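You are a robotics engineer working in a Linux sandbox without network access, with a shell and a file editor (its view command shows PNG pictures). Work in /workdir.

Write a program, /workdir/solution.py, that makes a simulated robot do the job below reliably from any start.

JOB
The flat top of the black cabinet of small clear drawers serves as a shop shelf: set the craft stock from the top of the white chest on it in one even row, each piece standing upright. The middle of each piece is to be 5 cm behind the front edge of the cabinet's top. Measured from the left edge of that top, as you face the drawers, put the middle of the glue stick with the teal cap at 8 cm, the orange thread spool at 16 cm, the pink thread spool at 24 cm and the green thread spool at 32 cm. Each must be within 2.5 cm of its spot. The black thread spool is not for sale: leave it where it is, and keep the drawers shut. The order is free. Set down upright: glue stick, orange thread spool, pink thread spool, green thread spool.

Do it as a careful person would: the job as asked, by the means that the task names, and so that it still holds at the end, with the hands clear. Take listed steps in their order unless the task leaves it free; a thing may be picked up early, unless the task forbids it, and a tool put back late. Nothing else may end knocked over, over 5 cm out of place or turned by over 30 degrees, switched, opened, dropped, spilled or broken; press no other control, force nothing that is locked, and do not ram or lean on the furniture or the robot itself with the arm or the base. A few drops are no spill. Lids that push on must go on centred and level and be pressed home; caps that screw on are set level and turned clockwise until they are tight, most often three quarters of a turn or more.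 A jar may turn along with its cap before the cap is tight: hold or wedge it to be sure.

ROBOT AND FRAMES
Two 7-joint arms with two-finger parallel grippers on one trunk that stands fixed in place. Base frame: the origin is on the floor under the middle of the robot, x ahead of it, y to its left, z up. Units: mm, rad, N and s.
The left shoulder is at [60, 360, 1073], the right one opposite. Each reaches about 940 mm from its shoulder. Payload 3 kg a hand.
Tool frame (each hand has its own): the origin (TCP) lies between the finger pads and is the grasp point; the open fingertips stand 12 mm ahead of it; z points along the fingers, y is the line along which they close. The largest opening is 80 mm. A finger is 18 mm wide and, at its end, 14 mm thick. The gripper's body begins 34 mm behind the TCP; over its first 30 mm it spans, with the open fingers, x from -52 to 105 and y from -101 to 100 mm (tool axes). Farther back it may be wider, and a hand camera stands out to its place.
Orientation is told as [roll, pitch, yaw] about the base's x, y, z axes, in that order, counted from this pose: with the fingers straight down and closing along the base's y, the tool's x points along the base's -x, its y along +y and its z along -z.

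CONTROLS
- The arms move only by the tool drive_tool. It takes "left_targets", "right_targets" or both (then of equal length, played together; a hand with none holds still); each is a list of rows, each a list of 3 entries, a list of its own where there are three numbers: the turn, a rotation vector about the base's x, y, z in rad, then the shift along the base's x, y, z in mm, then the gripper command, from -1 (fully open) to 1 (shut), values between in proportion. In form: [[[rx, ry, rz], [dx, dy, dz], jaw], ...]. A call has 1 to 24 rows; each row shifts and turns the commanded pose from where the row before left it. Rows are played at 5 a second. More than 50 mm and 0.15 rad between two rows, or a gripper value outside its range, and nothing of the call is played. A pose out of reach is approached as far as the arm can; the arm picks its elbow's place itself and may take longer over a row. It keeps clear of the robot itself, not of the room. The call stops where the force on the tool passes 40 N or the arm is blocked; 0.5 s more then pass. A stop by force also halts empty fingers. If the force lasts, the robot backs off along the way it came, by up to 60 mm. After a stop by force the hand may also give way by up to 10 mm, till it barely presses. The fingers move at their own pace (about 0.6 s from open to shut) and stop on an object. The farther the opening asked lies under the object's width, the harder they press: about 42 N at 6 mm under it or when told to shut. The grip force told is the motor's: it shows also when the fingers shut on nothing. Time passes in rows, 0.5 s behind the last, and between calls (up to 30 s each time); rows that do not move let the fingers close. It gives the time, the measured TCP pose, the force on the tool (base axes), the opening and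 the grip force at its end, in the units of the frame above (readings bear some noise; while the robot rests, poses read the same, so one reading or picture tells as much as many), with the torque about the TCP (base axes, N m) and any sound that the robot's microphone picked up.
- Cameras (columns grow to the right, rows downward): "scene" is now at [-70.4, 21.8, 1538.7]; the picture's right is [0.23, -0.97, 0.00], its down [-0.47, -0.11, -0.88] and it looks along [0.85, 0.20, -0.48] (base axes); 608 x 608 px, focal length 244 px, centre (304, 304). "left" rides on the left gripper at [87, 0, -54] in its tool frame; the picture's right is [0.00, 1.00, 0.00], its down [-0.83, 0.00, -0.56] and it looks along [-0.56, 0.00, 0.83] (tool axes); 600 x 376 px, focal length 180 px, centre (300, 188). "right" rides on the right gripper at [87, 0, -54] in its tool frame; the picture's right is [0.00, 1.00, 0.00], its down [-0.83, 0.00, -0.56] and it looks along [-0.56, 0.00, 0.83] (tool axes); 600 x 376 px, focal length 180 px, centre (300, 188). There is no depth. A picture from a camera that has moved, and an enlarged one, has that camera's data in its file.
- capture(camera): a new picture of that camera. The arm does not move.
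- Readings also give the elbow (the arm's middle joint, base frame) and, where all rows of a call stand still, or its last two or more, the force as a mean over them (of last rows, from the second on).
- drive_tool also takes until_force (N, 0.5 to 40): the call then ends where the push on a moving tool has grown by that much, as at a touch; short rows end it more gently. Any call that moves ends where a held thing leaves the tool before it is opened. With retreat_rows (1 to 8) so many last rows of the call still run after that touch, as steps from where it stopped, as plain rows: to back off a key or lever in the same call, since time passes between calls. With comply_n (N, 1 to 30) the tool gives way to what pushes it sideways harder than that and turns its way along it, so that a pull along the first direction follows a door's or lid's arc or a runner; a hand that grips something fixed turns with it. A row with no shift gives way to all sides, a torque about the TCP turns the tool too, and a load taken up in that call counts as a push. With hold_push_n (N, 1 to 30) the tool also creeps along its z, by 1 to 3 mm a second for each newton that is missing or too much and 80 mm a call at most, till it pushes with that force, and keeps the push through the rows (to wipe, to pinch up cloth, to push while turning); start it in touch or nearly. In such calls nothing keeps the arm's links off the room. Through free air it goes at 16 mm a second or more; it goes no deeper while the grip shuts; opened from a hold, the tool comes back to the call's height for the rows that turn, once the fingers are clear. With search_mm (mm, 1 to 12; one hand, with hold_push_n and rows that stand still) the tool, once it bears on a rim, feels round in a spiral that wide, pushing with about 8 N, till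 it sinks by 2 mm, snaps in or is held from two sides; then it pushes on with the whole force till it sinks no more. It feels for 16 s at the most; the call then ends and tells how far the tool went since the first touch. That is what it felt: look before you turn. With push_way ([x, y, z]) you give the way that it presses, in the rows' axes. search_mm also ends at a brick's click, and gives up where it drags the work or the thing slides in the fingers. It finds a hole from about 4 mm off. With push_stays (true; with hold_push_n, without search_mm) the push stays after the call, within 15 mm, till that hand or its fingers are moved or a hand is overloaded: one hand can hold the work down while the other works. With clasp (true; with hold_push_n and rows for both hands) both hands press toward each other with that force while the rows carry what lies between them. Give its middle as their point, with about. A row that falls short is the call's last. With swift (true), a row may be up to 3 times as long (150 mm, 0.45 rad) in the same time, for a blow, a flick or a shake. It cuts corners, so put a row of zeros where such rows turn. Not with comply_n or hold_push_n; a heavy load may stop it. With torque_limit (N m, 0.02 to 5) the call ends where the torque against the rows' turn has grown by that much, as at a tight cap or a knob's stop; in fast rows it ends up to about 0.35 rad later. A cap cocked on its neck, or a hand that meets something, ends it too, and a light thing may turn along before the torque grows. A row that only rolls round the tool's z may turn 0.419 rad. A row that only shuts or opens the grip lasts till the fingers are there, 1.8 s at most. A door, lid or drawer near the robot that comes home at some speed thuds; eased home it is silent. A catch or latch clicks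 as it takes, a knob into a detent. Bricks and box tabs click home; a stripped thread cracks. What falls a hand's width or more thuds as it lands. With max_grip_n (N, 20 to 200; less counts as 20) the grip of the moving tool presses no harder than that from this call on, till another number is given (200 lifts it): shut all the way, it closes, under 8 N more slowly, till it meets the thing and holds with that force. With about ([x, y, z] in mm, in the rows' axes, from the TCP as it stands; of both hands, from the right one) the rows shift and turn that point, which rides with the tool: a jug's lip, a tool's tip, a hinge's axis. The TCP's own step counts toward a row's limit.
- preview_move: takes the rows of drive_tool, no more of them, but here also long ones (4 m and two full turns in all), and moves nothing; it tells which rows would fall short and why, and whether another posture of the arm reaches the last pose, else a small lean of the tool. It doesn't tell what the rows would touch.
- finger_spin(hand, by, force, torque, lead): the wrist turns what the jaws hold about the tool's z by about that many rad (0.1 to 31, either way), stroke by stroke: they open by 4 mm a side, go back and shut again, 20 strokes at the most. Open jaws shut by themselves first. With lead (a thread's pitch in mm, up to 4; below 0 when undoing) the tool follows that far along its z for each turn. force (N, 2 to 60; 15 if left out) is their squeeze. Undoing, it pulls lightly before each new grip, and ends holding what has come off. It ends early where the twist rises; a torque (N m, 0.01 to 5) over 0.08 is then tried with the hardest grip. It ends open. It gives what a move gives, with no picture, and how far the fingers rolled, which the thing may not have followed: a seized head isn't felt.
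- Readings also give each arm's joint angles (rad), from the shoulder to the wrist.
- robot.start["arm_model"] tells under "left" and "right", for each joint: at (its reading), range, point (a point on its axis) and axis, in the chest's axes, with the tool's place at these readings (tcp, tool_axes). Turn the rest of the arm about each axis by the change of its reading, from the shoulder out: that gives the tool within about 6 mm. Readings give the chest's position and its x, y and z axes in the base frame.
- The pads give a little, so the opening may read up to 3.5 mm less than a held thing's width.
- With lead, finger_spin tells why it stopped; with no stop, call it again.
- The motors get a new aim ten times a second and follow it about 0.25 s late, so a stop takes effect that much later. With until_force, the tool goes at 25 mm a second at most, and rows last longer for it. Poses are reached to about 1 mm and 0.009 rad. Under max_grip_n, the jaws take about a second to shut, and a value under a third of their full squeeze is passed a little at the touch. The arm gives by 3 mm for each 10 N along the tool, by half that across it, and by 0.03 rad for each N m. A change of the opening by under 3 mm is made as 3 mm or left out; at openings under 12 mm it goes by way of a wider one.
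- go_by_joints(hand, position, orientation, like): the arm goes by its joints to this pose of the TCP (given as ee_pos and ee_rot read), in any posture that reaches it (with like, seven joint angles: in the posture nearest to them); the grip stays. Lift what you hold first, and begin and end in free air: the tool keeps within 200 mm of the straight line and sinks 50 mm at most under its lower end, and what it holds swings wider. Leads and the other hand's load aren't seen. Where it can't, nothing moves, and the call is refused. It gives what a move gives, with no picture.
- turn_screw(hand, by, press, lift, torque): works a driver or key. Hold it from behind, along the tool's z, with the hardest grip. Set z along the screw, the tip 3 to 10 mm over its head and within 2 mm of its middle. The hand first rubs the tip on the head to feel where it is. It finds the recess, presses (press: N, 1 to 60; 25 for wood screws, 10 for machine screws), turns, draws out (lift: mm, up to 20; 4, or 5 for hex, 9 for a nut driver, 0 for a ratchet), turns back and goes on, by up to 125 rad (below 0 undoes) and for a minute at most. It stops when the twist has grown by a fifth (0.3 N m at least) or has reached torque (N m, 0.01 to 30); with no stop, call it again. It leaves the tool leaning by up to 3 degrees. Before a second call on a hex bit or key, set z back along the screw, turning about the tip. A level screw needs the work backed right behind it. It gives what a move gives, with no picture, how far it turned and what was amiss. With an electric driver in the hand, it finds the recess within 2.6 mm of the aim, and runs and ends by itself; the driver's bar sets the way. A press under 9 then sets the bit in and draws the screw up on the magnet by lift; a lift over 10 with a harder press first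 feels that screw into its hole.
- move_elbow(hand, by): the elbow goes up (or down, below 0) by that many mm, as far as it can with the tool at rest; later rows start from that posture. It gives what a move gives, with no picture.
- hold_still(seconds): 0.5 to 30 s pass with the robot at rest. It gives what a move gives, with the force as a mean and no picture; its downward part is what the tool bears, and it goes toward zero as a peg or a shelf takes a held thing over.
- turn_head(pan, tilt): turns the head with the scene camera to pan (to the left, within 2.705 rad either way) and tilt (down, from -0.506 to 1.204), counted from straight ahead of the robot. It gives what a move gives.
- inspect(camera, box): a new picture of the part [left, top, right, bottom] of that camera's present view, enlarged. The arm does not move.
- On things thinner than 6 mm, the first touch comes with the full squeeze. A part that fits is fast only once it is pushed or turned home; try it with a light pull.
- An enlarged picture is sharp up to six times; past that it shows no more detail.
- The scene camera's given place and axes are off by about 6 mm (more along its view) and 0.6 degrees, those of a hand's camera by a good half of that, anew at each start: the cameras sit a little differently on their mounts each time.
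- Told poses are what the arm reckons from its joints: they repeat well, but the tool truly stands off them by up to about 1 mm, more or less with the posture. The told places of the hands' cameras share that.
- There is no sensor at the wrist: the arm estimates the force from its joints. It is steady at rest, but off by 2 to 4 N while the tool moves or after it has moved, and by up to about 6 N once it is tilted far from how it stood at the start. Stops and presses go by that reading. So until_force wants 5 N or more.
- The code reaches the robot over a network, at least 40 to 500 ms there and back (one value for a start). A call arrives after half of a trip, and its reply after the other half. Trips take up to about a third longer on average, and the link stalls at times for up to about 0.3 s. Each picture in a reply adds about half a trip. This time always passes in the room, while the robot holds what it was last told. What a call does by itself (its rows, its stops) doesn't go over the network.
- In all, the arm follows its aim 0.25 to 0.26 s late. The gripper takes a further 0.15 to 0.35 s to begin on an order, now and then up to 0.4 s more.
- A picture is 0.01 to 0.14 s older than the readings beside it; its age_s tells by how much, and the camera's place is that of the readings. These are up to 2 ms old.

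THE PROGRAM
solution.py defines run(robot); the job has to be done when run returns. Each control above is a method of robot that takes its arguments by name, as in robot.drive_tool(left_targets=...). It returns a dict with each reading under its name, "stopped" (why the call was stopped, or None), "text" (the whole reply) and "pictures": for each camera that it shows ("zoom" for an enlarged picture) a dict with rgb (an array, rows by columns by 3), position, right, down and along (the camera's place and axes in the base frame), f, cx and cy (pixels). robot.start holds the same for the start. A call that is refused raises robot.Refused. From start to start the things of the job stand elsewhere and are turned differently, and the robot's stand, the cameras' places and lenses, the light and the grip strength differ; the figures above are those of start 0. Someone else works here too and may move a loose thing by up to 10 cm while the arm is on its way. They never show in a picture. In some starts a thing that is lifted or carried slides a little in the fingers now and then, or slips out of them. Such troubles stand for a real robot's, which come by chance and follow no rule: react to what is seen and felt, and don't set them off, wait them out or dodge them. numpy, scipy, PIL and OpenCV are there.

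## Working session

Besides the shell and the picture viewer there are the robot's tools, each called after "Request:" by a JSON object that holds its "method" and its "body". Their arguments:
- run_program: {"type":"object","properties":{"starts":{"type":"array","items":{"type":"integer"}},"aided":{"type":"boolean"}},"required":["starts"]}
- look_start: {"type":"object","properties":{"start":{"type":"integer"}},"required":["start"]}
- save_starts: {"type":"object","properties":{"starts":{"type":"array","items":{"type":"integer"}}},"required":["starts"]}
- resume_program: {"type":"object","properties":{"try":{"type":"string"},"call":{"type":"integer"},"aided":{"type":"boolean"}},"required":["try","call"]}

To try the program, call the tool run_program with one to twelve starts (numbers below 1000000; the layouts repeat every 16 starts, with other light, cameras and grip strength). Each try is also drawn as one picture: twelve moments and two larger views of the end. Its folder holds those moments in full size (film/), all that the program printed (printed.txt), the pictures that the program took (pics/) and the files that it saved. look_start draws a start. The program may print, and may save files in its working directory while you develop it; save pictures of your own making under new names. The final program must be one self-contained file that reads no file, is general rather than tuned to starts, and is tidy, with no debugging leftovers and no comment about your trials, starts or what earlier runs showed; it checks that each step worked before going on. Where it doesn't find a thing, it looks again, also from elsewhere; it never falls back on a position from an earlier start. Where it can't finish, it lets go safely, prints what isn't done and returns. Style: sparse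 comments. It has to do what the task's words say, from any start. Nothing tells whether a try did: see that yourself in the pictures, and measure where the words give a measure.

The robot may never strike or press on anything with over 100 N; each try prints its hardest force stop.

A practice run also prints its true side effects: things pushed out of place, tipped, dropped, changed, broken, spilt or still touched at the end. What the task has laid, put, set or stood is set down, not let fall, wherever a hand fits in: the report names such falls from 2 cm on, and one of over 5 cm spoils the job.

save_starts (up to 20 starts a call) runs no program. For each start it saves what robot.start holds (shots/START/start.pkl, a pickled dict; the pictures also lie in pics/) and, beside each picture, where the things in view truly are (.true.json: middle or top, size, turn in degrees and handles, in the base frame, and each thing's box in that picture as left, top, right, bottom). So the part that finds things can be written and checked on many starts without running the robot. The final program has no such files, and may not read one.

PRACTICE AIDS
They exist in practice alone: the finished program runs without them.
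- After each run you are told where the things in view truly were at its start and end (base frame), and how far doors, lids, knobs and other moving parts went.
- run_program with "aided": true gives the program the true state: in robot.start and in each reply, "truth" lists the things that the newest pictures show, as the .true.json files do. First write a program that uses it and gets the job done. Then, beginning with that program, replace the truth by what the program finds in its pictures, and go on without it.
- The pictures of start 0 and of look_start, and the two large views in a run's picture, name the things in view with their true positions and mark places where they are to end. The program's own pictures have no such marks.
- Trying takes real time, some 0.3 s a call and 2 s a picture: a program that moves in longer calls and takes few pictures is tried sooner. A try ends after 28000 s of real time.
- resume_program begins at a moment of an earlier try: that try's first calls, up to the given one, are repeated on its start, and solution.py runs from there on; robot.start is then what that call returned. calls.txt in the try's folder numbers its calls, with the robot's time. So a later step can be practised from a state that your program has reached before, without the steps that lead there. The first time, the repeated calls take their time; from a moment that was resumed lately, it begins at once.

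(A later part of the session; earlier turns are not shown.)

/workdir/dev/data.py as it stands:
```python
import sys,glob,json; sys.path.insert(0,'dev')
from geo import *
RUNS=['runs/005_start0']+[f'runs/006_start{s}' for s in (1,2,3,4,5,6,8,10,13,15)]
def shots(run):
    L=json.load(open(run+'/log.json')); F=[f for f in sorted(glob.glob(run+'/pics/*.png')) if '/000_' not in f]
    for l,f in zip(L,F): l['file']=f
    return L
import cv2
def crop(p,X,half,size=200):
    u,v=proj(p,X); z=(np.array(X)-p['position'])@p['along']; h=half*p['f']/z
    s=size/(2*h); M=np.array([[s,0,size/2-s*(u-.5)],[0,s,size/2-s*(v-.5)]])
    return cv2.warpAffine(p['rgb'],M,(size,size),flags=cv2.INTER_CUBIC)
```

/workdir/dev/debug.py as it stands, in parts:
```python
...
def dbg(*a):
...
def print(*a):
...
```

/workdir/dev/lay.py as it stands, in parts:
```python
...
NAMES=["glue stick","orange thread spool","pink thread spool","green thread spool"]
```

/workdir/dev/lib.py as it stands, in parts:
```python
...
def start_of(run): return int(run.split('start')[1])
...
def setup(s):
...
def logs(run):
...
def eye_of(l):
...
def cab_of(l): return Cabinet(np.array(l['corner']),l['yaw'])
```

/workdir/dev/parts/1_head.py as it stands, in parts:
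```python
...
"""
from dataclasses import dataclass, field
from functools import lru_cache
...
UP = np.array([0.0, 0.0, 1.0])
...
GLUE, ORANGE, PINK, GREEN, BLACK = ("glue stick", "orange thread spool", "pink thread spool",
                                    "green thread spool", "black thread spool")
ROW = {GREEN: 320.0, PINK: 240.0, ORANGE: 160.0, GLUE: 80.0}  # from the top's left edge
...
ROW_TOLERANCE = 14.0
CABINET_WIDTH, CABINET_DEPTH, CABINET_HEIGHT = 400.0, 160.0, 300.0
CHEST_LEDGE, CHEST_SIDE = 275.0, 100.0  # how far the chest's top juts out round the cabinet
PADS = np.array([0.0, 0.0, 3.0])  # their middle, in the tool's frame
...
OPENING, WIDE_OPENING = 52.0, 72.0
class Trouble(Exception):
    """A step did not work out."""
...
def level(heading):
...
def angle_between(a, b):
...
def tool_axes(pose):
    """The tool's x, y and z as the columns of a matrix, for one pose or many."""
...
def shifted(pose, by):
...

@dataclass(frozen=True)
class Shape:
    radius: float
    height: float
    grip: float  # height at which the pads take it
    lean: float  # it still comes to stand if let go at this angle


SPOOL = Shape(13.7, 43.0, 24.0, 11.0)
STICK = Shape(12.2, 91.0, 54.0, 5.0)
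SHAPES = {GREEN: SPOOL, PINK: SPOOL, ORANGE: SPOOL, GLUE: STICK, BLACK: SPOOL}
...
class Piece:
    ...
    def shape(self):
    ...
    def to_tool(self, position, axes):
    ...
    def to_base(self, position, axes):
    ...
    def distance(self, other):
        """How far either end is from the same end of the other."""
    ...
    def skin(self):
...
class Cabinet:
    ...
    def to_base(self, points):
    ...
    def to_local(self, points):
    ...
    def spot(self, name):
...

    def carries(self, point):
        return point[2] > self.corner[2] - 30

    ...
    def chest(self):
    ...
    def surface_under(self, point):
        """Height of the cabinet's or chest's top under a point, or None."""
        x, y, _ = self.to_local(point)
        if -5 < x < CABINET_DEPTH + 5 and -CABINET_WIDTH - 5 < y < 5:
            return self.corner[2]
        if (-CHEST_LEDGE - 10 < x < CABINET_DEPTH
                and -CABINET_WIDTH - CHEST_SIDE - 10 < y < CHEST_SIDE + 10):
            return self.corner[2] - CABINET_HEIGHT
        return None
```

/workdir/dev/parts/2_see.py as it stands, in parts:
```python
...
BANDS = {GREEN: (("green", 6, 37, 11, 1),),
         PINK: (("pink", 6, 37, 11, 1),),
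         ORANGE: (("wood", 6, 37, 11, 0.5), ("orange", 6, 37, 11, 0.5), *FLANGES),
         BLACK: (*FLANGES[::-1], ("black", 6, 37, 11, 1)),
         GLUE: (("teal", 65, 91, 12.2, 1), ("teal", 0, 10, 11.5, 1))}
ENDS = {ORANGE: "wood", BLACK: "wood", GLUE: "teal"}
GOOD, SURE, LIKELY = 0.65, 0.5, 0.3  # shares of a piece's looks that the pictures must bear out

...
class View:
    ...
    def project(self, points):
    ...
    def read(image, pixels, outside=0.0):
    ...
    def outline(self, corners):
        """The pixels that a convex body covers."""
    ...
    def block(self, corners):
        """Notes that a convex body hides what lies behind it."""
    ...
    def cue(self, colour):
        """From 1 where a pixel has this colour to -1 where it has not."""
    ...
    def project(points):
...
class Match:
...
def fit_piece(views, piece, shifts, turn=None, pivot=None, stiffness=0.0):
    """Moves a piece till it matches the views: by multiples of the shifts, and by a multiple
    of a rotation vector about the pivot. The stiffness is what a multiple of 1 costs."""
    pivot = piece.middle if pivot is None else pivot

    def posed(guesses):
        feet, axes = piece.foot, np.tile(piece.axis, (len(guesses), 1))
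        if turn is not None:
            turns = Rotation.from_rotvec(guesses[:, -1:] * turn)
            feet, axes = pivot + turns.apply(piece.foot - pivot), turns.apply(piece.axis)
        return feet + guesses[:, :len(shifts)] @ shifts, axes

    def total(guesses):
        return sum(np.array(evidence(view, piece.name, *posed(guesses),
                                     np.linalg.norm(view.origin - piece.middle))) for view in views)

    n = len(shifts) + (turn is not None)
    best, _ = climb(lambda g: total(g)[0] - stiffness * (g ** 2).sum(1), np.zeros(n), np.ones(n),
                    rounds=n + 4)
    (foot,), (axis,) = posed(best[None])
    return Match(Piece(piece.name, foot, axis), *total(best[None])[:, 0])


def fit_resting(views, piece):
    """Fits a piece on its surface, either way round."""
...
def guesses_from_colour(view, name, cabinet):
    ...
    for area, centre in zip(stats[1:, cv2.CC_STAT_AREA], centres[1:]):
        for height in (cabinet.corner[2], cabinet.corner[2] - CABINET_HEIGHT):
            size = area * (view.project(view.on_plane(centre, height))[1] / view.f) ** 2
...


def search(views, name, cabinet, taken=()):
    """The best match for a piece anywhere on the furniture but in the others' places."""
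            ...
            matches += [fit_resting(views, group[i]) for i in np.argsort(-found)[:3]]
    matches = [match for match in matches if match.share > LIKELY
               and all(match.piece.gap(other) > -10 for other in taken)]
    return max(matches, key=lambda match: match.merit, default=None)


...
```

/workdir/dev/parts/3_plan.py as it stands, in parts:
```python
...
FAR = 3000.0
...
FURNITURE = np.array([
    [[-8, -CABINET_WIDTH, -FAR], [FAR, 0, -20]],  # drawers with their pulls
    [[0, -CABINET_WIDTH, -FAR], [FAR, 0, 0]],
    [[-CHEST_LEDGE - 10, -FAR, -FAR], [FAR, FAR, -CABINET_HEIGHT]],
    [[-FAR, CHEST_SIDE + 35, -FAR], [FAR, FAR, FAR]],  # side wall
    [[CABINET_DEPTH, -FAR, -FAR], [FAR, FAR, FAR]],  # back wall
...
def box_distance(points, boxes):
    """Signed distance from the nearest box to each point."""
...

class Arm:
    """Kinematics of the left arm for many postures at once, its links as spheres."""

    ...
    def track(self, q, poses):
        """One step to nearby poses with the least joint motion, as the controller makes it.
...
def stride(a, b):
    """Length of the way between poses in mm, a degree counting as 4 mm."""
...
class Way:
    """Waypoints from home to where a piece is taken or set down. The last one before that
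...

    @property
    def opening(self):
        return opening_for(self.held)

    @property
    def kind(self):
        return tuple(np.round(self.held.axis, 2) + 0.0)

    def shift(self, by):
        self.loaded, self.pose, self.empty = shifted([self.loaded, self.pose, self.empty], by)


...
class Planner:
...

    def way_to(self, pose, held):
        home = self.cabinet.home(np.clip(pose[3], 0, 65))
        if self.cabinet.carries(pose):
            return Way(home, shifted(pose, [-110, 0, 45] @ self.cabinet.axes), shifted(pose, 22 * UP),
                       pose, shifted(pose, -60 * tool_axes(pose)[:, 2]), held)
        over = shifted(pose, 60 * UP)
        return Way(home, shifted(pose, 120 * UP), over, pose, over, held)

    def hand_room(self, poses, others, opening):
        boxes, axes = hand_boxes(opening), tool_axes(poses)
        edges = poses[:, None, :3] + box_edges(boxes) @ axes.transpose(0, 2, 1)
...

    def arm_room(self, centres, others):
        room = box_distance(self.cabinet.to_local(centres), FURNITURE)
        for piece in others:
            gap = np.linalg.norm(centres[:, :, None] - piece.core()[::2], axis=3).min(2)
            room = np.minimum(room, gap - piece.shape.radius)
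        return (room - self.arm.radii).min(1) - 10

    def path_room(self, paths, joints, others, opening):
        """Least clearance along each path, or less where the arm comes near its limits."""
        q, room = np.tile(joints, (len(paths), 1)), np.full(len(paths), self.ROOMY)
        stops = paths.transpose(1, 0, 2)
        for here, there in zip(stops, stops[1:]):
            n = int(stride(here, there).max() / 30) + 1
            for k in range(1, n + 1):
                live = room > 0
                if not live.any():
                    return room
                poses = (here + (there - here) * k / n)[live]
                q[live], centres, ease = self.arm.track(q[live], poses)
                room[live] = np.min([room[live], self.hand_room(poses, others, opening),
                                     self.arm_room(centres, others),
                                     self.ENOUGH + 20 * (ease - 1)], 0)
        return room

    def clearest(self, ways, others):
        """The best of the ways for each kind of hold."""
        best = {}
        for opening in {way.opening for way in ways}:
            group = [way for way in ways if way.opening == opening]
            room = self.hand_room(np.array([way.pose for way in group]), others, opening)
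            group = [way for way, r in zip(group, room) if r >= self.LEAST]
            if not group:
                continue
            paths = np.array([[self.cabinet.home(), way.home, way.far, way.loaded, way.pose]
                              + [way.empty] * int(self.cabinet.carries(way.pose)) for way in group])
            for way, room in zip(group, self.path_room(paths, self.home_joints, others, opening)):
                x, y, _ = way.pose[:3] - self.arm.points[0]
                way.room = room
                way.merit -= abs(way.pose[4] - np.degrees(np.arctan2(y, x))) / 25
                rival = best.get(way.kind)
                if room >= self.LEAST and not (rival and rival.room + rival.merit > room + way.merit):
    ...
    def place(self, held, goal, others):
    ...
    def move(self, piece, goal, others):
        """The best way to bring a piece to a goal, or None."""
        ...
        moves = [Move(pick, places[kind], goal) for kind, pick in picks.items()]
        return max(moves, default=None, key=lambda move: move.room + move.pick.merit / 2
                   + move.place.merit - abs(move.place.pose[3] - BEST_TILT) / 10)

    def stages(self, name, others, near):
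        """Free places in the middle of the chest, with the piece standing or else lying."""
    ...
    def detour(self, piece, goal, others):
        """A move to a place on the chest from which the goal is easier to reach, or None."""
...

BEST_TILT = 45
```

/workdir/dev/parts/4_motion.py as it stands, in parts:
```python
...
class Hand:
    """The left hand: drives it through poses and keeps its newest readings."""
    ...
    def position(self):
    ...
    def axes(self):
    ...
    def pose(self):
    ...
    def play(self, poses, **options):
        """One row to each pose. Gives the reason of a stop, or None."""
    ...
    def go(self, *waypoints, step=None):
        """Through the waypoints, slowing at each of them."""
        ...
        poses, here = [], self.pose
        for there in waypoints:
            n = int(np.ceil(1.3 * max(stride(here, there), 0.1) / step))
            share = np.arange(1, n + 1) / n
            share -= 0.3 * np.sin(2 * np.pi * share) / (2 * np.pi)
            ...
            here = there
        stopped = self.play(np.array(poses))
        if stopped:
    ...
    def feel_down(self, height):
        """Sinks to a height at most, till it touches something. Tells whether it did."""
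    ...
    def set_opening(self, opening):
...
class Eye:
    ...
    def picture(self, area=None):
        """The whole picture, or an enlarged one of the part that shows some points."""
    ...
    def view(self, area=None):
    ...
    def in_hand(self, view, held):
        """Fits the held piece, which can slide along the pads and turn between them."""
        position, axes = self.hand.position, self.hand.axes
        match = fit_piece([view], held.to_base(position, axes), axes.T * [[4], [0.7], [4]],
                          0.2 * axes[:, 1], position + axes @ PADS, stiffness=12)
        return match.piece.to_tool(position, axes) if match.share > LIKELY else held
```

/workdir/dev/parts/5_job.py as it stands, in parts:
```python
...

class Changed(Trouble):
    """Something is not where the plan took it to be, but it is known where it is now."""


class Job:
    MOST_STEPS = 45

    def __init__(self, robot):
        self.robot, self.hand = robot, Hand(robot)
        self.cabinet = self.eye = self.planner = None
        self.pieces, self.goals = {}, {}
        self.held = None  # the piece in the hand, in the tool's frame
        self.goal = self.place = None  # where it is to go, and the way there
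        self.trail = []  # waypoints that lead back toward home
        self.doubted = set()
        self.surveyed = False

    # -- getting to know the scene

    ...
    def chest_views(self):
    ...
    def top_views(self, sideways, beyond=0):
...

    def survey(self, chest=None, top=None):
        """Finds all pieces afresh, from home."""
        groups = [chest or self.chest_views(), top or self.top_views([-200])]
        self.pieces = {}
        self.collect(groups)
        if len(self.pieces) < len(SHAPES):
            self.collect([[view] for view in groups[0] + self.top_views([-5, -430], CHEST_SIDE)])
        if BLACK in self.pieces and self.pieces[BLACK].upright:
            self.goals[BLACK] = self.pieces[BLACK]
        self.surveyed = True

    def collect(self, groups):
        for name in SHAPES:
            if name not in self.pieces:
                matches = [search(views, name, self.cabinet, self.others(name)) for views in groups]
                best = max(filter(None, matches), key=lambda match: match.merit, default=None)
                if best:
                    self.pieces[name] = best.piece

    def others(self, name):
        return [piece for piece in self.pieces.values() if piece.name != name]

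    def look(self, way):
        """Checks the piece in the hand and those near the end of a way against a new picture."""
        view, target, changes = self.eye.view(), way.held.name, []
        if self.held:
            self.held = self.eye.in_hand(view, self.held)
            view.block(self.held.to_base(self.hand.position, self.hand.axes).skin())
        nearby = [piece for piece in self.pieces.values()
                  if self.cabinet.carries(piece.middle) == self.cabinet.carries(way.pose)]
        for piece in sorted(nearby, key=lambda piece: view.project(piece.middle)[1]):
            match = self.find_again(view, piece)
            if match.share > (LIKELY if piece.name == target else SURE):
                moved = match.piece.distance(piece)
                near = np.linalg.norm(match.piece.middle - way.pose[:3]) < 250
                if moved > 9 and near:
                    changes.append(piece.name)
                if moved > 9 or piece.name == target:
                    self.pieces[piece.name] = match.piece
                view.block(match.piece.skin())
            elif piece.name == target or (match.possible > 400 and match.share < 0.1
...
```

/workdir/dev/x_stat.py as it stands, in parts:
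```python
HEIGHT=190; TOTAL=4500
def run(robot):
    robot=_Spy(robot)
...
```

```bash
cd /workdir && cp -r dev/parts dev/parts_v1 && python3 - <<'EOF'
import re
def sub(f,a,b,n=1):
    s=open(f).read(); assert s.count(a)>=1,(f,a); open(f,'w').write(s.replace(a,b) if n==0 else s.replace(a,b,n))
H,S,P,M,J=[f'dev/parts/{x}.py' for x in ('1_head','2_see','3_plan','4_motion','5_job')]
sub(H,'''    lean: float  # it still comes to stand if let go at this angle
''','''    tilt: float  # the hand's best tilt for that
    lean: float  # it still comes to stand if let go at this angle
''')
sub(H,'SPOOL = Shape(13.7, 43.0, 24.0, 11.0)','SPOOL = Shape(13.7, 43.0, 24.0, 46.0, 13.0)')
sub(H,'STICK = Shape(12.2, 91.0, 54.0, 5.0)','STICK = Shape(12.2, 91.0, 54.0, 55.0, 6.0)')
sub(H,'''        if (-CHEST_LEDGE - 10 < x < CABINET_DEPTH
                and -CABINET_WIDTH - CHEST_SIDE - 10 < y < CHEST_SIDE + 10):
''','''        if -CHEST_LEDGE < x < CABINET_DEPTH and -CABINET_WIDTH - CHEST_SIDE < y < CHEST_SIDE:
''')
sub(H,"if -5 < x < CABINET_DEPTH + 5 and -CABINET_WIDTH - 5 < y < 5:","if 0 < x < CABINET_DEPTH and -CABINET_WIDTH < y < 0:")

sub(S,'''@dataclass
class Match:''','''def spill(view, piece):
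    """How much of its colour lies just outside a piece's outline (in mm2)."""
    depth = view.project(piece.middle)[1]
    away = cv2.distanceTransform(1 - view.outline(piece.skin()), cv2.DIST_L2, 3) * depth / view.f
    coloured = view.cue(BANDS[piece.name][0][0]) > 0.25
    return (coloured & (2 < away) & (away < 12) & (depth < view.clear_to)).sum() * (depth / view.f) ** 2


@dataclass
class Match:''')
sub(S,'''    return Match(Piece(piece.name, foot, axis), *total(best[None])[:, 0])
''','''    fitted, (found, possible) = Piece(piece.name, foot, axis), total(best[None])[:, 0]
    return Match(fitted, found - sum(spill(view, fitted) for view in views), possible)
''')
sub(S,'''    matches = [match for match in matches if match.share > LIKELY
''','''    matches = [match for match in matches if match.share > LIKELY
               and cabinet.surface_under(match.piece.middle)
''')
sub(M,'''        position, axes = self.hand.position, self.hand.axes
        match = fit_piece([view], held.to_base(position, axes), axes.T * [[4], [0.7], [4]],
                          0.2 * axes[:, 1], position + axes @ PADS, stiffness=12)
        return match.piece.to_tool(position, axes) if match.share > LIKELY else held
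''','''        position, axes = self.hand.position, self.hand.axes
        shifts = np.array([12 * UP, 7 * level(self.hand.pose[4]), 1.2 * axes[:, 1]])
        match = fit_piece([view], held.to_base(position, axes), shifts, 0.28 * axes[:, 1],
                          position + axes @ PADS, stiffness=48)
        return match.piece.to_tool(position, axes) if match.share > LIKELY else None
''')
EOF
cat > dev/t3.py <<'EOF'
exec(open('/workdir/dev/lib.py').read())
import re
from multiprocessing import Pool
# every look of a run: local fits of all true standing pieces, and in-hand fits
def named(l,s):
    """true pieces by name, from the start's layout or the row"""
    cab=cab_of(l); out={}
    homes={n:np.array(p) for n,p in zip(NAMES,LAY[s%16][1:])}; homes[BLACK]=np.array(LAY[s%16][0])+[-305,-220]
    for t in l['truth']:
        c=np.array(t['centre'])
        if t['tilt']>2: continue
        for n in SHAPES:
            if (n==GLUE)!=(t['name']=='glue stick'): continue
            h=41 if n==GLUE else 21
            if abs(c[2]-h-820)<2 and np.linalg.norm(c[:2]-homes[n])<25: out[n]=Piece(n,np.array([*c[:2],cab.corner[2]-300]))
            if n in ROW and abs(c[2]-h-1120)<2 and np.linalg.norm(c[:2]-cab.spot(n)[:2])<25: out[n]=Piece(n,np.array([*c[:2],cab.corner[2]]))
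    return out
def one(run):
    s=start_of(run); targets={}; R=[]
    for line in open(f'/workdir/runs/{run}/dbg.txt'):
        m=re.match(r'  look#(\d+) .*?w[\d.]+ (\w\w\w) ',line)
        if m: targets[int(m[1])]=([n for n in SHAPES if n.startswith(m[2])][0],'held' in line)
    for l in logs(run):
        if l['k'] not in targets or not l['truth']: continue
        n,held=targets[l['k']]; e=eye_of(l); v=e.view(); P=named(l,s); pos,A=e.hand.position,e.hand.axes
        if held:
            P.pop(n,None); t=min(l['truth'],key=lambda t:np.linalg.norm(np.array(t['centre'])-pos))
            true=Piece(n,np.array(t['centre'])-(41.5 if n==GLUE else 21.5)*UP)
            f=e.in_hand(v,true.to_tool(pos,A))
            if t['tilt']<2: R.append(('held',n,run,l['k'],None if f is None else angle_between(f.axis,true.axis@A),None if f is None else f.distance(true.to_tool(pos,A))))
            v.block(true.skin())
        for p in sorted(P.values(),key=lambda p:v.project(p.middle)[1]):
            if e.cabinet.carries(p.middle)!=e.cabinet.carries(pos): continue
            m=fit_resting([v],p); R.append(('target' if p.name==n else 'other',p.name,run,l['k'],m.share,m.possible,m.piece.distance(p))); v.block(p.skin())
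    return R
if __name__=='__main__':
    R=sum(Pool(2).map(one,[r.split('/')[-1] for r in sorted(glob.glob('/workdir/runs/'+sys.argv[1]+'_*'))]),[])
    for n in SHAPES:
        h=[r[4:] for r in R if r[:2]==('held',n)]; t=[r[4:] for r in R if r[:2]==('target',n)]; o=[r[4:] for r in R if r[:2]==('other',n) and r[5]>400]
        print(n,'held',len(h),h and np.max(np.array(h,float),0),'target',len(t),t and (np.percentile(np.array(t)[:,0]*100,[0,5,50]),np.max(np.array(t)[:,2]).round(1)),'other',len(o),o and np.percentile(np.array(o)[:,0]*100,[0,5,50]))
    for r in R:
        if r[0]=='target' and (r[4]<.55 or r[6]>5) or r[0]=='other' and r[5]>400 and r[4]<.3: print(r[:4],np.round(r[4:],2)*[100,1,1])
EOF
time OMP_NUM_THREADS=1 python3 dev/t3.py 011
```

```text
green thread spool held 18 [2.9 2.2] target 31 (array([73.6, 77.3, 90.8]), np.float64(2.4)) other 87 [80.9 86.8 95.2]
pink thread spool held 21 [3.7 3. ] target 39 (array([85.9, 87.2, 89.9]), np.float64(1.8)) other 92 [77.8 85.  96.3]
orange thread spool held 15 [5.2 2.8] target 40 (array([76.6, 79.8, 91.5]), np.float64(3.3)) other 73 [65.4 76.2 89. ]
glue stick held 24 [4.  6.7] target 36 (array([74.4, 78.2, 92.8]), np.float64(2.3)) other 36 [63.6 65.8 84.4]
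black thread spool held 0 [] target 0 [] other 21 [14.6 29.3 72. ]
('other', 'black thread spool', '011_start22', 31) [  29.  1325.3    2. ]
('other', 'black thread spool', '011_start22', 32) [  15.  1158.3    1.6]/workdir/dev/parts/2_see.py:243: RuntimeWarning: overflow encountered in multiply
  away = cv2.distanceTransform(1 - view.outline(piece.skin()), cv2.DIST_L2, 3) * depth / view.f
/workdir/dev/parts/2_see.py:243: RuntimeWarning: overflow encountered in multiply
  away = cv2.distanceTransform(1 - view.outline(piece.skin()), cv2.DIST_L2, 3) * depth / view.f

real	0m27.889s
user	0m49.927s
sys	0m0.401s
```

```bash
cd /workdir && cat > dev/ed.py <<'EOF'
H,S,P,M,J=[f'/workdir/dev/parts/{x}.py' for x in ('1_head','2_see','3_plan','4_motion','5_job')]
def sub(f,a,b):
    s=open(f).read(); assert s.count(a)==1,(f,s.count(a),a); open(f,'w').write(s.replace(a,b))
def between(f,a,b,new):
    s=open(f).read(); i=s.index(a); j=s.index(b,i) if b else len(s); open(f,'w').write(s[:i]+new+s[j:])
EOF
python3 - <<'EOF'
import sys; sys.path.insert(0,'/workdir/dev')
from ed import *
between(S,'def spill(','@dataclass\nclass Match','''def spill(view, piece):
    """How much of its colour lies just outside a piece's outline (in mm2)."""
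    depth = view.project(piece.middle)[1]
    scale = view.f / depth
    away = cv2.distanceTransform(1 - view.outline(piece.skin()), cv2.DIST_L2, 3)
    around = (2 * scale < away) & (away < 12 * scale) & (depth < view.clear_to)
    return (view.cue(BANDS[piece.name][0][0])[around] > 0.25).sum() / scale ** 2


''')
sub(S,"GOOD, SURE, LIKELY = 0.65, 0.5, 0.3  # shares of a piece's looks that the pictures must bear out",
      "SURE, LIKELY = 0.45, 0.3  # shares of a piece's looks that the pictures must bear out")
sub(S,"matches = [match for match in matches if match.share > LIKELY","matches = [match for match in matches if match.share > SURE")
sub(H,'''    def carries(self, point):''','''    @property
    def base(self):
        return self.corner[2] - CABINET_HEIGHT

    def carries(self, point):''')
sub(H,"            return self.corner[2] - CABINET_HEIGHT\n        return None","            return self.base\n        return None")
sub(S,"(cabinet.corner[2], cabinet.corner[2] - CABINET_HEIGHT)","(cabinet.corner[2], cabinet.base)")

between(P,'    def way_to(','    def hand_room(','''    def way_to(self, pose, held):
        home = self.cabinet.home(np.clip(pose[3], 0, 65))
        if self.cabinet.carries(pose):
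            loaded = shifted(pose, 16 * UP)
            far = shifted(loaded, -(self.cabinet.to_local(pose[:3])[0] + 75) * self.cabinet.axes[0])
            return Way(home, far, loaded, pose, shifted(pose, -60 * tool_axes(pose)[:, 2]), held)
        return Way(home, shifted(pose, 120 * UP), shifted(pose, 25 * UP), pose,
                   shifted(pose, 60 * UP), held)

''')
between(P,'    def arm_room(','    def clearest(','''    def arm_room(self, centres, others):
        room = np.minimum(box_distance(self.cabinet.to_local(centres), FURNITURE),
                          distance_from(others, centres))
        return (room - self.arm.radii).min(1) - 10

    def path_room(self, paths, joints, others, opening, held=None):
        """Least clearance along each path, or less where the arm comes near its limits."""
        q, room = np.tile(joints, (len(paths), 1)), np.full(len(paths), self.ROOMY)
        stops = paths.transpose(1, 0, 2)
        for here, there in zip(stops, stops[1:]):
            n = int(stride(here, there).max() / 25) + 1
            for k in range(1, n + 1):
                live = room > 0
                if not live.any():
                    return room
                poses = (here + (there - here) * k / n)[live]
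                q[live], centres, ease = self.arm.track(q[live], poses)
                rooms = [room[live], self.hand_room(poses, others, opening),
                         self.arm_room(centres, others), self.ENOUGH + 20 * (ease - 1)]
                if held:
                    core = poses[:, None, :3] + held.core() @ tool_axes(poses).transpose(0, 2, 1)
                    rooms.append(distance_from(others, core).min(1) - held.shape.radius)
                room[live] = np.min(rooms, 0)
        return room

    def route(self, start, joints, way, others):
        """Waypoints that carry a piece to a way's far end: as low over the chest as there is
        room, and up or down close to the cabinet, far from the chest's edge."""
        cabinet, routes = self.cabinet, []
        ends = [start, way.far if cabinet.carries(way.pose) else way.pose]
        heights = [pose[2] - CABINET_HEIGHT * cabinet.carries(pose) for pose in (start, way.pose)]
        for rise in (25, 60, 120):
            for back in (0, 25, 50):
                a, b = (shifted(pose, -back * cabinet.carries(pose) * cabinet.axes[0]) for pose in ends)
                route = np.array([a, a, b, b])
                if not cabinet.carries(a) or not cabinet.carries(b):
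                    route[[not cabinet.carries(a), True, True, not cabinet.carries(b)], 2] = (
                        max(heights) + rise)
                routes.append(route)
        lifted = shifted(start, (not cabinet.carries(start)) * 120 * UP)
        routes.append([lifted, way.home, way.home, way.far])
        paths = np.array([[start, *route, way.loaded, way.pose] for route in routes])
        room = self.path_room(paths, joints, others, 30, way.held)
        return routes[np.argmax(room >= min(room.max() - 1, self.ENOUGH))]

''')
sub(P,'''class Arm:''','''def distance_from(pieces, points):
    gaps = [np.linalg.norm(points[..., None, :] - piece.core(), axis=-1).min(-1) - piece.shape.radius
            for piece in pieces]
    return np.min([np.full(points.shape[:-1], FAR), *gaps], 0)


class Arm:''')
sub(P,'''    @property
    def room(self):
        return min(self.pick.room, self.place.room)
''','''    @property
    def room(self):
        return min(self.pick.room, self.place.room)

    @property
    def merit(self):
        return (min(self.room, 12) + self.pick.merit / 2 + self.place.merit
                - abs(self.place.pose[3] - self.goal.shape.tilt) / 4)
''')
sub(P,'''        return max(moves, default=None, key=lambda move: move.room + move.pick.merit / 2
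                   + move.place.merit - abs(move.place.pose[3] - BEST_TILT) / 10)
''','''        return max(moves, default=None, key=lambda move: move.merit)
''')
sub(P,"\n\nBEST_TILT = 45\n","")
EOF
tail -5 dev/parts/3_plan.py
```

```text
            if move and self.move(stage, goal, others):
                return move
            if move and not fallback and piece.axis[2] < stage.axis[2] - 0.5:
                fallback = move
        return fallback
```

```bash
cd /workdir && python3 - <<'EOF'
import sys; sys.path.insert(0,'/workdir/dev')
from ed import *
between(P,'    def route(','    def clearest(','''    def route(self, start, joints, way, others):
        """Waypoints that carry a piece toward a way's end: as low over the chest as there is
        room, and up or down close to the cabinet, far from the chest's edge."""
        cabinet, carries = self.cabinet, self.cabinet.carries
        lowest = max(pose[2] - CABINET_HEIGHT * carries(pose) for pose in (start, way.pose))

        def leg(pose, rise, back):
            high = shifted(pose, -back * carries(pose) * cabinet.axes[0])
            low = shifted(high, (lowest + rise - high[2]) * UP)
            return [high if carries(pose) else low, low]

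        if carries(start) and carries(way.pose):
            routes = [[way.far] * 4]
        else:
            routes = [leg(start, rise, back) + leg(way.far, rise, back)[::-1]
                      for rise in (25, 60, 120) for back in (0, 25, 50)]
        routes.append([leg(start, 120, 0)[0], way.home, way.home, way.far])
        paths = np.array([[start, *route, way.loaded, way.pose] for route in routes])
        room = self.path_room(paths, joints, others, 30, way.held)
        return routes[np.argmax(room >= min(room.max() - 1, self.ENOUGH))]

''')
sub(M,'''        for there in waypoints:
            n = int(np.ceil(1.3 * max(stride(here, there), 0.1) / step))
''','''        for there in waypoints:
            n = int(np.ceil(1.3 * stride(here, there) / step))
''')
sub(M,"stopped = self.play(np.array(poses))","stopped = poses and self.play(np.array(poses))")
sub(M,"share = np.arange(1, n + 1) / n","share = np.linspace(0, 1, n + 1)[1:]")
sub(M,'''"""Fits the held piece, which can slide along the pads and turn between them."""''','''"""Fits the held piece, which can slide along the pads and turn between them, or
        gives None."""''')

between(J,'class Changed','    # -- getting to know','''class Changed(Trouble):
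    """Something is not where the plan took it to be, but it is known where it is now."""


class Job:
    MOST_STEPS = 60

    def __init__(self, robot):
        self.robot, self.hand = robot, Hand(robot)
        self.cabinet = self.eye = self.planner = None
        self.pieces, self.goals = {}, {}
        self.held = None  # the piece in the hand, in the tool's frame
        self.goal = self.place = None  # where it is to go, and the way there
        self.trail = []  # waypoints that lead back into the open
        self.tries, self.doubted = Counter(), set()
        self.surveyed = False

''')
sub(H,"from dataclasses import","from collections import Counter\nfrom dataclasses import")
between(J,'    def survey(','def run(robot)','''    def survey(self, chest=None, top=None):
        """Finds all pieces afresh, from home."""
        groups = [chest or self.chest_views(), top or self.top_views([-200])]
        self.pieces = {}
        if not self.collect(groups):
            self.collect([[view] for view in groups[0] + self.top_views([-5, -430], CHEST_SIDE)])
        if BLACK in self.pieces and self.pieces[BLACK].upright:
            self.goals[BLACK] = self.pieces[BLACK]
        self.surveyed = True

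    def collect(self, groups):
        """Searches groups of views for the missing pieces. Tells whether it found them all."""
        wanted = [name for name in SHAPES if not (self.held and self.held.name == name)]
        for name in wanted:
            if name not in self.pieces:
                matches = [search(views, name, self.cabinet, self.others(name)) for views in groups]
                best = max(filter(None, matches), key=lambda match: match.merit, default=None)
                if best:
                    self.pieces[name] = best.piece
        return len(self.pieces) == len(wanted)

    def others(self, name):
        return [piece for piece in self.pieces.values() if piece.name != name]

    def look(self, way):
        """Checks the piece in the hand and those near the end of a way against a new picture."""
        view, target, carries = self.eye.view(), way.held.name, self.cabinet.carries
        if self.held:
            self.check_hold(view, way.held)
        nearby = [piece for piece in self.pieces.values() if carries(piece.middle) == carries(way.pose)
                  and np.linalg.norm(piece.middle - way.pose[:3]) < 200]
        for piece in sorted(nearby, key=lambda piece: view.project(piece.middle)[1]):
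            match, pair = fit_resting([view], piece), (target, piece.name)
            if piece.name == target:
                if match.share < SURE:
                    raise Trouble(f"the {target} is not where it was")
                self.pieces[target] = match.piece
                if match.piece.distance(piece) > 9:
                    raise Changed(f"the {target} has shifted")
            elif match.possible > 400 and match.share < LIKELY and pair not in self.doubted:
                self.doubted.add(pair)
                raise Trouble(f"the {piece.name} is not where it was")
            view.block(piece.skin())

    def check_hold(self, view, held):
        if not self.hand.gripping:
            raise Trouble(f"the {held.name} left the fingers")
        seen = self.eye.in_hand(view, held)
        if not seen and self.cabinet.carries(self.goal.middle):
            self.goal = None
            raise Changed(f"the {held.name} sits askew in the fingers")
        if seen and (angle_between(seen.axis, held.axis) > held.shape.lean
                     or np.linalg.norm(seen.middle - held.middle) > 8):
            self.held = seen
            raise Changed(f"the {held.name} slid in the fingers")
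        view.block(held.to_base(self.hand.position, self.hand.axes).skin())

    # -- moving pieces

    def misplaced(self):
        return [name for name, goal in self.goals.items() if name in self.pieces
                and self.pieces[name].distance(goal) > ROW_TOLERANCE]

    def next_move(self):
        self.planner.home_joints = self.hand.joints
        names = sorted(self.misplaced(), key=lambda name: self.tries[name] // 3)
        jobs = [(self.pieces[name], self.goals[name], self.others(name)) for name in names]
        moves = []
        for job in jobs:
            moves += filter(None, [self.planner.move(*job)])
            if moves and moves[-1].room >= Planner.ENOUGH and moves[-1].merit > 8:
                return moves[-1]
        if moves:
            return max(moves, key=lambda move: move.merit)
        return next(filter(None, (self.planner.detour(*job) for job in jobs)), None)

    def take(self, way):
        hand, name = self.hand, way.held.name
        self.tries[name] += 1
        hand.set_opening(way.opening)
        hand.go(way.home)
        for stop in ("far", "empty", "pose"):
            hand.go(getattr(way, stop), step=Hand.SLOW if stop == "pose" else None)
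            self.trail = [way.empty, way.far] if stop == "pose" else [way.far]
            self.look(way)
            assumed = way.held.to_base(way.pose[:3], tool_axes(way.pose))
            way.shift(self.pieces[name].middle - assumed.middle)
        if stride(hand.pose, way.pose) > 2:
            hand.go(way.pose, step=Hand.SLOW)
        hand.set_opening(0)
        if not hand.gripping:
            raise Trouble(f"the fingers missed the {name}")
        self.held = way.held
        del self.pieces[name]
        if self.cabinet.carries(way.pose):
            self.trail = [way.loaded, way.far]
            self.retreat()
        self.trail = []

    def plan_place(self):
        """A new way for the piece as it sits in the hand: to its goal, or else to the chest."""
        others = self.others(self.held.name)
        for goal in filter(None, (self.goal, *self.planner.stages(self.held.name, others,
                                                                  self.hand.position))):
            way = self.planner.place(self.held, goal, others)
            if way:
                self.goal, self.place = goal, way
                return
        raise Trouble(f"there is no place for the {self.held.name}")

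    def put(self):
        if self.place is None:
            self.plan_place()
        hand, way, name = self.hand, self.place, self.held.name
        hand.go(*self.planner.route(hand.pose, hand.joints, way, self.others(name)))
        self.look(way)
        self.trail = [way.loaded, way.far]
        hand.go(way.loaded)
        self.look(way)
        self.touch_down(way)
        self.look(way)
        hand.set_opening(way.opening)
        self.held, self.pieces[name], self.trail = None, self.goal, [way.empty, way.far]
        hand.go(way.empty, step=Hand.SLOW)
        self.look(way)
        self.retreat()

    def touch_down(self, way):
        hand, height = self.hand, way.pose[2]
        touched = hand.feel_down(height - 12)
        if touched and hand.gripping and hand.position[2] > height + 4:
            touched = hand.feel_down(height - 12)
        if not touched:
            raise Trouble(f"the {way.held.name} did not touch down")

    def retreat(self):
        """Back along the trail, and on to home unless a piece is still to be set down."""
        hand, trail = self.hand, self.trail
        if self.held and not hand.gripping:
            self.held, self.surveyed = None, False
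        if not self.held and hand.opening == 0:
            hand.set_opening(OPENING)
        self.trail = []
        hand.go(*trail[:-1], step=Hand.SLOW)
        hand.go(*trail[-1:])
        if not (self.held and self.surveyed):
            rise = max(self.cabinet.base + 140 - hand.position[2], 0)
            hand.go(shifted(hand.pose, rise * UP), self.cabinet.home())

    def work(self):
        """One step at a time, each planned from what was last seen."""
        settled, astray = True, False
        for _ in range(self.MOST_STEPS):
            try:
                if astray:
                    self.retreat()
                    astray = False
                if not self.surveyed:
                    self.survey()
                    settled = True
                if not self.held:
                    move = self.next_move()
                    if not move and settled:
                        return
                    if not move:
                        self.surveyed = False
                        continue
                    self.goal, self.place = move.goal, move.place
                    settled = False
                    self.take(move.pick)
                settled = False
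                self.put()
            except Trouble as trouble:
                print(trouble)
                astray, self.place = True, None
                self.surveyed &= isinstance(trouble, Changed)

    def let_go(self):
        """Sets down what is still held, wherever it can, and withdraws."""
        if self.hand.gripping and self.hand.feel_down(self.cabinet.base):
            self.hand.set_opening(OPENING)
            self.held = None
        self.retreat()

    def report(self):
        for name in ROW:
            if name not in self.pieces:
                print(f"Not done: the {name} was not found.")
        for name in self.misplaced():
            print(f"Not done: the {name} is not standing in its place.")


''')
EOF
cat > dev/t4.py <<'EOF'
exec(open('/workdir/dev/lib.py').read())
from multiprocessing import Pool
class FH: pass
def job_of(s):
    pl,cab,P=setup(s); j=Job.__new__(Job); j.planner,j.cabinet,j.pieces=pl,cab,P; j.hand=FH(); j.hand.joints=pl.home_joints
    j.goals={n:Piece(n,cab.spot(n)) for n in ROW}; j.tries=Counter(); return j
def joints_at(pl,way):
    q=pl.home_joints[None]; here=pl.cabinet.home()
    for there in (way.home,way.far,way.empty,way.pose):
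        for k in range(1,11): q,_,e=pl.arm.track(q,(here+(there-here)*k/10)[None])
        here=there
    return q[0]
def one(s):
    j=job_of(s); out=f'{s:2d}'; t=time.time()
    for k in range(8):
        m=j.next_move()
        if not m: break
        n=m.goal.name; q=joints_at(j.planner,m.pick); r=np.array(j.planner.route(m.pick.pose,q,m.place,j.others(n)))
        room=j.planner.path_room(np.array([[m.pick.pose,*r,m.place.loaded,m.place.pose,m.place.empty][:-1]]),q,j.others(n),30,m.place.held)[0]
        out+=f' | {n[:3]} r{m.pick.room:.0f}/{m.place.room:.0f}/{room:.0f} t{m.pick.pose[3]:.0f} h{m.pick.pose[4]:.0f}>{m.place.pose[4]:.0f} up{r[1][2]-m.pick.pose[2]:.0f} x{j.cabinet.to_local(r[2][:3])[0]:.0f}'
        j.pieces[n]=m.goal
    return out+f' left {j.misplaced()} {time.time()-t:.0f}s'
if __name__=='__main__': print('\n'.join(Pool(2).map(one,range(16))))
EOF
OMP_NUM_THREADS=1 python3 dev/t4.py
```

```text
 0 | gre r14/14/14 t45 h0>-15 up60 x-75 | pin r14/14/14 t45 h0>-8 up25 x-75 | ora r14/14/14 t45 h15>-8 up120 x-75 | glu r17/17/18 t60 h30>8 up120 x-75 left [] 4s
 1 | pin r14/14/14 t45 h-15>-15 up334 x-170 | glu r18/18/18 t60 h30>0 up304 x-170 | gre r14/14/13 t35 h0>0 up25 x-75 | ora r14/7/7 t45 h15>8 up25 x-75 left [] 5s
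 2 | ora r14/14/14 t45 h15>-8 up120 x-75 | glu r18/18/18 t60 h30>0 up304 x-170 | pin r5/9/10 t25 h15>-8 up25 x-100 | gre r8/14/8 t35 h225>0 up334 x-170 left [] 7s
 3 | pin r14/14/13 t45 h0>-8 up60 x-75 | ora r14/14/14 t45 h15>0 up120 x-75 | glu r18/17/11 t60 h30>8 up120 x-75 | gre r13/14/13 t35 h225>8 up334 x-170 left [] 6s
 4 | gre r13/14/10 t45 h30>-15 up25 x-75 | pin r14/14/11 t45 h0>-8 up60 x-75 | ora r14/14/14 t45 h75>0 up120 x-75 | glu r18/17/14 t60 h30>8 up120 x-75 left [] 4s
 5 | gre r14/14/14 t45 h-15>-22 up120 x-75 | pin r14/14/14 t45 h0>-15 up120 x-75 | glu r12/18/18 t60 h30>0 up304 x-170 | ora r14/7/7 t45 h15>8 up25 x-75 left [] 5s
 6 | gre r14/14/13 t50 h45>-15 up25 x-75 | pin r14/14/14 t45 h0>-15 up60 x-75 | ora r14/14/14 t45 h15>-8 up60 x-75 | glu r18/18/18 t60 h30>0 up304 x-170 left [] 3s
 7 | gre r11/14/14 t45 h75>-22 up25 x-75 | pin r14/14/11 t45 h0>-15 up25 x-75 | ora r14/14/14 t45 h0>-8 up120 x-75 | glu r18/18/18 t60 h30>0 up304 x-170 left [] 4s
 8 | gre r11/14/14 t55 h-15>-15 up334 x-170 | pin r14/14/14 t45 h0>-8 up60 x-75 | ora r14/14/14 t45 h45>-8 up120 x-75 | glu r18/18/18 t60 h30>0 up304 x-170 left [] 3s
 9 | gre r14/14/14 t45 h0>-22 up60 x-75 | pin r14/14/14 t45 h-15>-15 up120 x-75 | ora r14/14/14 t45 h60>-8 up120 x-75 | glu r18/18/18 t60 h30>0 up304 x-170 left [] 3s
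10 | gre r14/14/14 t45 h-15>-22 up120 x-75 | pin r14/14/13 t45 h-15>-15 up334 x-170 | glu r18/18/18 t60 h30>0 up304 x-170 | ora r14/7/7 t45 h15>8 up25 x-75 left [] 4s
11 | gre r14/14/14 t45 h15>-22 up60 x-75 | pin r14/14/12 t45 h-15>-15 up120 x-75 | ora r14/14/14 t45 h15>-8 up120 x-75 | glu r18/18/18 t60 h30>0 up304 x-170 left [] 4s
12 | gre r14/14/14 t45 h-15>-22 up60 x-75 | pin r14/14/14 t45 h0>-15 up120 x-75 | ora r14/14/14 t45 h0>-8 up120 x-75 | glu r18/18/18 t60 h30>0 up304 x-170 left [] 4s
13 | pin r14/14/14 t45 h0>-15 up120 x-75 | gre r14/14/14 t45 h0>0 up25 x-75 | ora r14/14/13 t45 h0>-8 up120 x-75 | glu r18/18/18 t60 h30>0 up304 x-170 left [] 4s
14 | gre r14/14/14 t40 h0>-15 up25 x-75 | pin r14/14/14 t45 h0>-8 up120 x-75 | ora r14/14/14 t45 h45>0 up120 x-75 | glu r18/17/11 t60 h30>8 up120 x-75 left [] 3s
15 | pin r9/14/11 t45 h-15>-15 up120 x-75 | ora r14/14/14 t45 h60>-8 up60 x-75 | glu r18/18/18 t60 h30>0 up304 x-170 | gre r5/14/8 t50 h-30>0 up120 x-75 left [] 6s
```

```bash
cd /workdir && cat > dev/t5.py <<'EOF'
exec(open('/workdir/dev/t4.py').read().split('if __name__')[0])
def trace(pl,path,q,others,held):
    q=q[None]; worst={}
    for i,(here,there) in enumerate(zip(path,path[1:])):
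        n=int(stride(here,there)/25)+1
        for k in range(1,n+1):
            poses=(here+(there-here)*k/n)[None]; q,c,e=pl.arm.track(q,poses)
            for key,v in (('hand',pl.hand_room(poses,others,30)[0]),('arm',pl.arm_room(c,others)[0]),('ease',9+20*(e[0]-1))):
                if v<worst.get(key,(12,))[0]: worst[key]=(round(float(v)),i,k,n,np.round(q[0],1) if key=='ease' else (int(np.argmin((box_distance(pl.cabinet.to_local(c),FURNITURE)-pl.arm.radii)[0])), pl.cabinet.to_local(c[0])[np.argmin((box_distance(pl.cabinet.to_local(c),FURNITURE)-pl.arm.radii)[0])].round()) if key=='arm' else '')
    return worst
for s,names in ((6,[GREEN,PINK,ORANGE,GLUE]),(8,[GREEN]),(1,[PINK]),(12,[GREEN,PINK,ORANGE])):
    j=job_of(s)
    for n in names[:-1]: j.pieces[n]=j.goals[n]
    n=names[-1]; pl=j.planner; m=pl.move(j.pieces[n],j.goals[n],j.others(n)); q=joints_at(pl,m.pick); print(s,n,m.pick.pose,m.place.far,q)
    for rise in (25,60,120,200):
        a=shifted(m.pick.pose,min(rise,120)*UP); b=m.place.far.copy(); b[2]=m.pick.pose[2]+rise
        print('  ',rise,trace(pl,[m.pick.pose,a,b,m.place.far,m.place.loaded,m.place.pose],q,j.others(n),m.place.held))
EOF
python3 dev/t5.py
```

```text
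6 glue stick [669.8 358.7 875.5  60.   30. ] [ 803.   320.  1191.5   60.     0. ] [ 0.1  0.4  0.   2.2 -2.2  0.7 -0.5]
   25 {'ease': (-12, 3, 1, 5, array([ 0.4,  0.7, -0.8,  1. , -2.4, -0.6, -0.4]))}
   60 {'ease': (-13, 3, 1, 5, array([ 0.4,  0.7, -0.8,  1. , -2.3, -0.6, -0.4]))}
   120 {'ease': (-15, 3, 1, 5, array([ 0.5,  0.7, -1. ,  1. , -2.2, -0.6, -0.5]))}
   200 {'ease': (11, 2, 1, 5, array([ 0.1,  0.4, -0.2,  1.6, -1.9, -0.1, -1.2]))}
8 green thread spool [830.6  88.6 845.7  55.  -15. ] [ 803.   130.6 1161.7   55.   -15. ] [ 0.2  1.   0.1  1.2 -2.2  0.  -1. ]
   25 {'ease': (-30, 2, 12, 12, array([ 0.7,  0.9, -1.1,  0.8, -2. , -0.8, -0.4]))}
   60 {'ease': (-30, 2, 11, 11, array([ 0.7,  0.9, -1.1,  0.8, -2. , -0.8, -0.4]))}
   120 {'ease': (-30, 2, 8, 8, array([ 0.7,  0.9, -1.1,  0.8, -2. , -0.8, -0.4]))}
   200 {}
1 pink thread spool [663.  141.5 846.1  45.  -15. ] [ 753.   160.5 1162.1   45.   -15. ] [-0.   0.6  0.3  1.9 -2.5  0.2 -0.8]
   25 {'ease': (-39, 2, 12, 12, array([ 0.7,  0.8, -1. ,  1. , -2.2, -0.9, -0.4]))}
   60 {'ease': (-40, 2, 11, 11, array([ 0.7,  0.8, -1.1,  1. , -2.1, -0.9, -0.4]))}
   120 {'ease': (1, 1, 2, 4, array([ 0.4,  0.5, -0.3,  1.9, -1.7, -0.2, -1.5]))}
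   200 {'ease': (7, 1, 1, 5, array([ 0.4,  0.4, -0.3,  2. , -1.7, -0.1, -1.5]))}
12 orange thread spool [614.9 244.  846.1  45.    0. ] [ 753.   240.3 1162.1   45.    -7.5] [-0.1  0.4  0.3  2.2 -2.5  0.3 -0.6]
   25 {'hand': (-15, 1, 3, 6, ''), 'ease': (-41, 3, 1, 5, array([ 0.6,  0.8, -1. ,  0.9, -2.2, -1. , -0.4]))}
   60 {'hand': (4, 1, 3, 6, ''), 'ease': (-43, 3, 1, 5, array([ 0.6,  0.9, -1.1,  0.9, -2.1, -1. , -0.4]))}
   120 {}
   200 {}
```

```bash
cd /workdir && python3 - <<'EOF'
import sys; sys.path.insert(0,'/workdir/dev')
from ed import *
between(P,'        def leg(','        paths = np.array([[start','''        def leg(pose, over_chest, at_cabinet, back):
            if not carries(pose):
                return [shifted(pose, (lowest + over_chest - pose[2]) * UP)] * 2
            pose = shifted(pose, -back * cabinet.axes[0])
            return [pose, shifted(pose, (lowest + at_cabinet - pose[2]) * UP)]

        if carries(start) and carries(way.pose):
            routes = [[way.far] * 4]
        else:
            sizes = [(low, high, back) for high in (25, 60, 120, 180, 240) for back in (0, 25, 50)
                     for low in (25, 60, 120) if low <= high]
            routes = [leg(start, *size) + leg(way.far, *size)[::-1] for size in sizes]
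        routes.append([leg(start, 120, 0, 0)[0], way.home, way.home, way.far])
''')
EOF
sed -i 's/up{r\[1\]\[2\]-m.pick.pose\[2\]:.0f}/up{r[0][2]-m.pick.pose[2]:.0f},{r[2][2]-m.pick.pose[2]:.0f}/' dev/t4.py; OMP_NUM_THREADS=1 python3 dev/t4.py
```

```text
 0 | gre r14/14/14 t45 h0>-15 up25,60 x-75 | pin r14/14/14 t45 h0>-8 up25,25 x-75 | ora r14/14/-11 t45 h15>-8 up25,120 x-75 | glu r17/17/18 t60 h30>8 up25,120 x-75 left [] 6s
 1 | pin r14/14/12 t45 h-15>-15 up60,240 x-125 | glu r18/18/11 t60 h30>0 up25,180 x-100 | gre r14/14/13 t35 h0>0 up25,25 x-75 | ora r14/7/7 t45 h15>8 up25,25 x-75 left [] 8s
 2 | ora r14/14/14 t45 h15>-8 up60,120 x-75 | glu r18/18/8 t60 h30>0 up120,180 x-75 | pin r5/9/10 t25 h15>-8 up25,25 x-100 | gre r8/14/8 t35 h225>0 up120,334 x-170 left [] 11s
 3 | pin r14/14/10 t45 h0>-8 up25,60 x-75 | ora r14/14/14 t45 h15>0 up25,120 x-75 | glu r18/17/11 t60 h30>8 up25,120 x-75 | gre r13/14/13 t35 h225>8 up120,334 x-170 left [] 10s
 4 | gre r13/14/10 t45 h30>-15 up25,25 x-75 | pin r14/14/11 t45 h0>-8 up60,60 x-75 | ora r14/14/14 t45 h75>0 up25,120 x-75 | glu r18/17/14 t60 h30>8 up25,120 x-75 left [] 6s
 5 | gre r14/14/14 t45 h-15>-22 up60,120 x-75 | pin r14/14/13 t45 h0>-15 up60,120 x-75 | glu r12/18/10 t60 h30>0 up25,240 x-75 | ora r14/7/7 t45 h15>8 up25,25 x-75 left [] 5s
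 6 | gre r14/14/13 t50 h45>-15 up25,25 x-75 | pin r14/14/14 t45 h0>-15 up60,60 x-75 | ora r14/14/14 t45 h15>-8 up25,60 x-75 | glu r18/18/11 t60 h30>0 up60,240 x-75 left [] 4s
 7 | gre r11/14/14 t45 h75>-22 up25,25 x-75 | pin r14/14/11 t45 h0>-15 up25,25 x-75 | ora r14/14/14 t45 h0>-8 up25,120 x-75 | glu r18/18/12 t60 h30>0 up25,180 x-75 left [] 4s
 8 | gre r11/14/14 t55 h-15>-15 up120,180 x-75 | pin r14/14/13 t45 h0>-8 up25,60 x-75 | ora r14/14/14 t45 h45>-8 up25,120 x-75 | glu r18/18/18 t60 h30>0 up120,304 x-170 left [] 4s
 9 | gre r14/14/14 t45 h0>-22 up25,60 x-75 | pin r14/14/14 t45 h-15>-15 up120,120 x-75 | ora r14/14/14 t45 h60>-8 up25,120 x-75 | glu r18/18/10 t60 h30>0 up25,240 x-75 left [] 5s
10 | gre r14/14/14 t45 h-15>-22 up60,120 x-75 | pin r14/14/14 t45 h-15>-15 up120,240 x-75 | glu r18/18/12 t60 h30>0 up25,240 x-75 | ora r14/7/7 t45 h15>8 up25,25 x-75 left [] 4s
11 | gre r14/14/14 t45 h15>-22 up25,60 x-75 | pin r14/14/12 t45 h-15>-15 up120,120 x-75 | ora r14/14/14 t45 h15>-8 up25,120 x-75 | glu r18/18/11 t60 h30>0 up25,240 x-75 left [] 4s
12 | gre r14/14/14 t45 h-15>-22 up25,60 x-75 | pin r14/14/14 t45 h0>-15 up25,120 x-75 | ora r14/14/14 t45 h0>-8 up120,120 x-75 | glu r18/18/8 t60 h30>0 up60,180 x-75 left [] 6s
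13 | pin r14/14/14 t45 h0>-15 up25,120 x-75 | gre r14/14/14 t45 h0>0 up25,25 x-75 | ora r14/14/13 t45 h0>-8 up120,120 x-75 | glu r18/18/9 t60 h30>0 up60,180 x-100 left [] 4s
14 | gre r14/14/14 t40 h0>-15 up25,25 x-75 | pin r14/14/14 t45 h0>-8 up25,120 x-75 | ora r14/14/14 t45 h45>0 up25,120 x-75 | glu r18/17/11 t60 h30>8 up25,120 x-75 left [] 5s
15 | pin r9/14/11 t45 h-15>-15 up120,120 x-75 | ora r14/14/14 t45 h60>-8 up25,60 x-75 | glu r18/18/9 t60 h30>0 up25,180 x-75 | gre r5/14/8 t50 h-30>0 up120,120 x-75 left [] 7s
```

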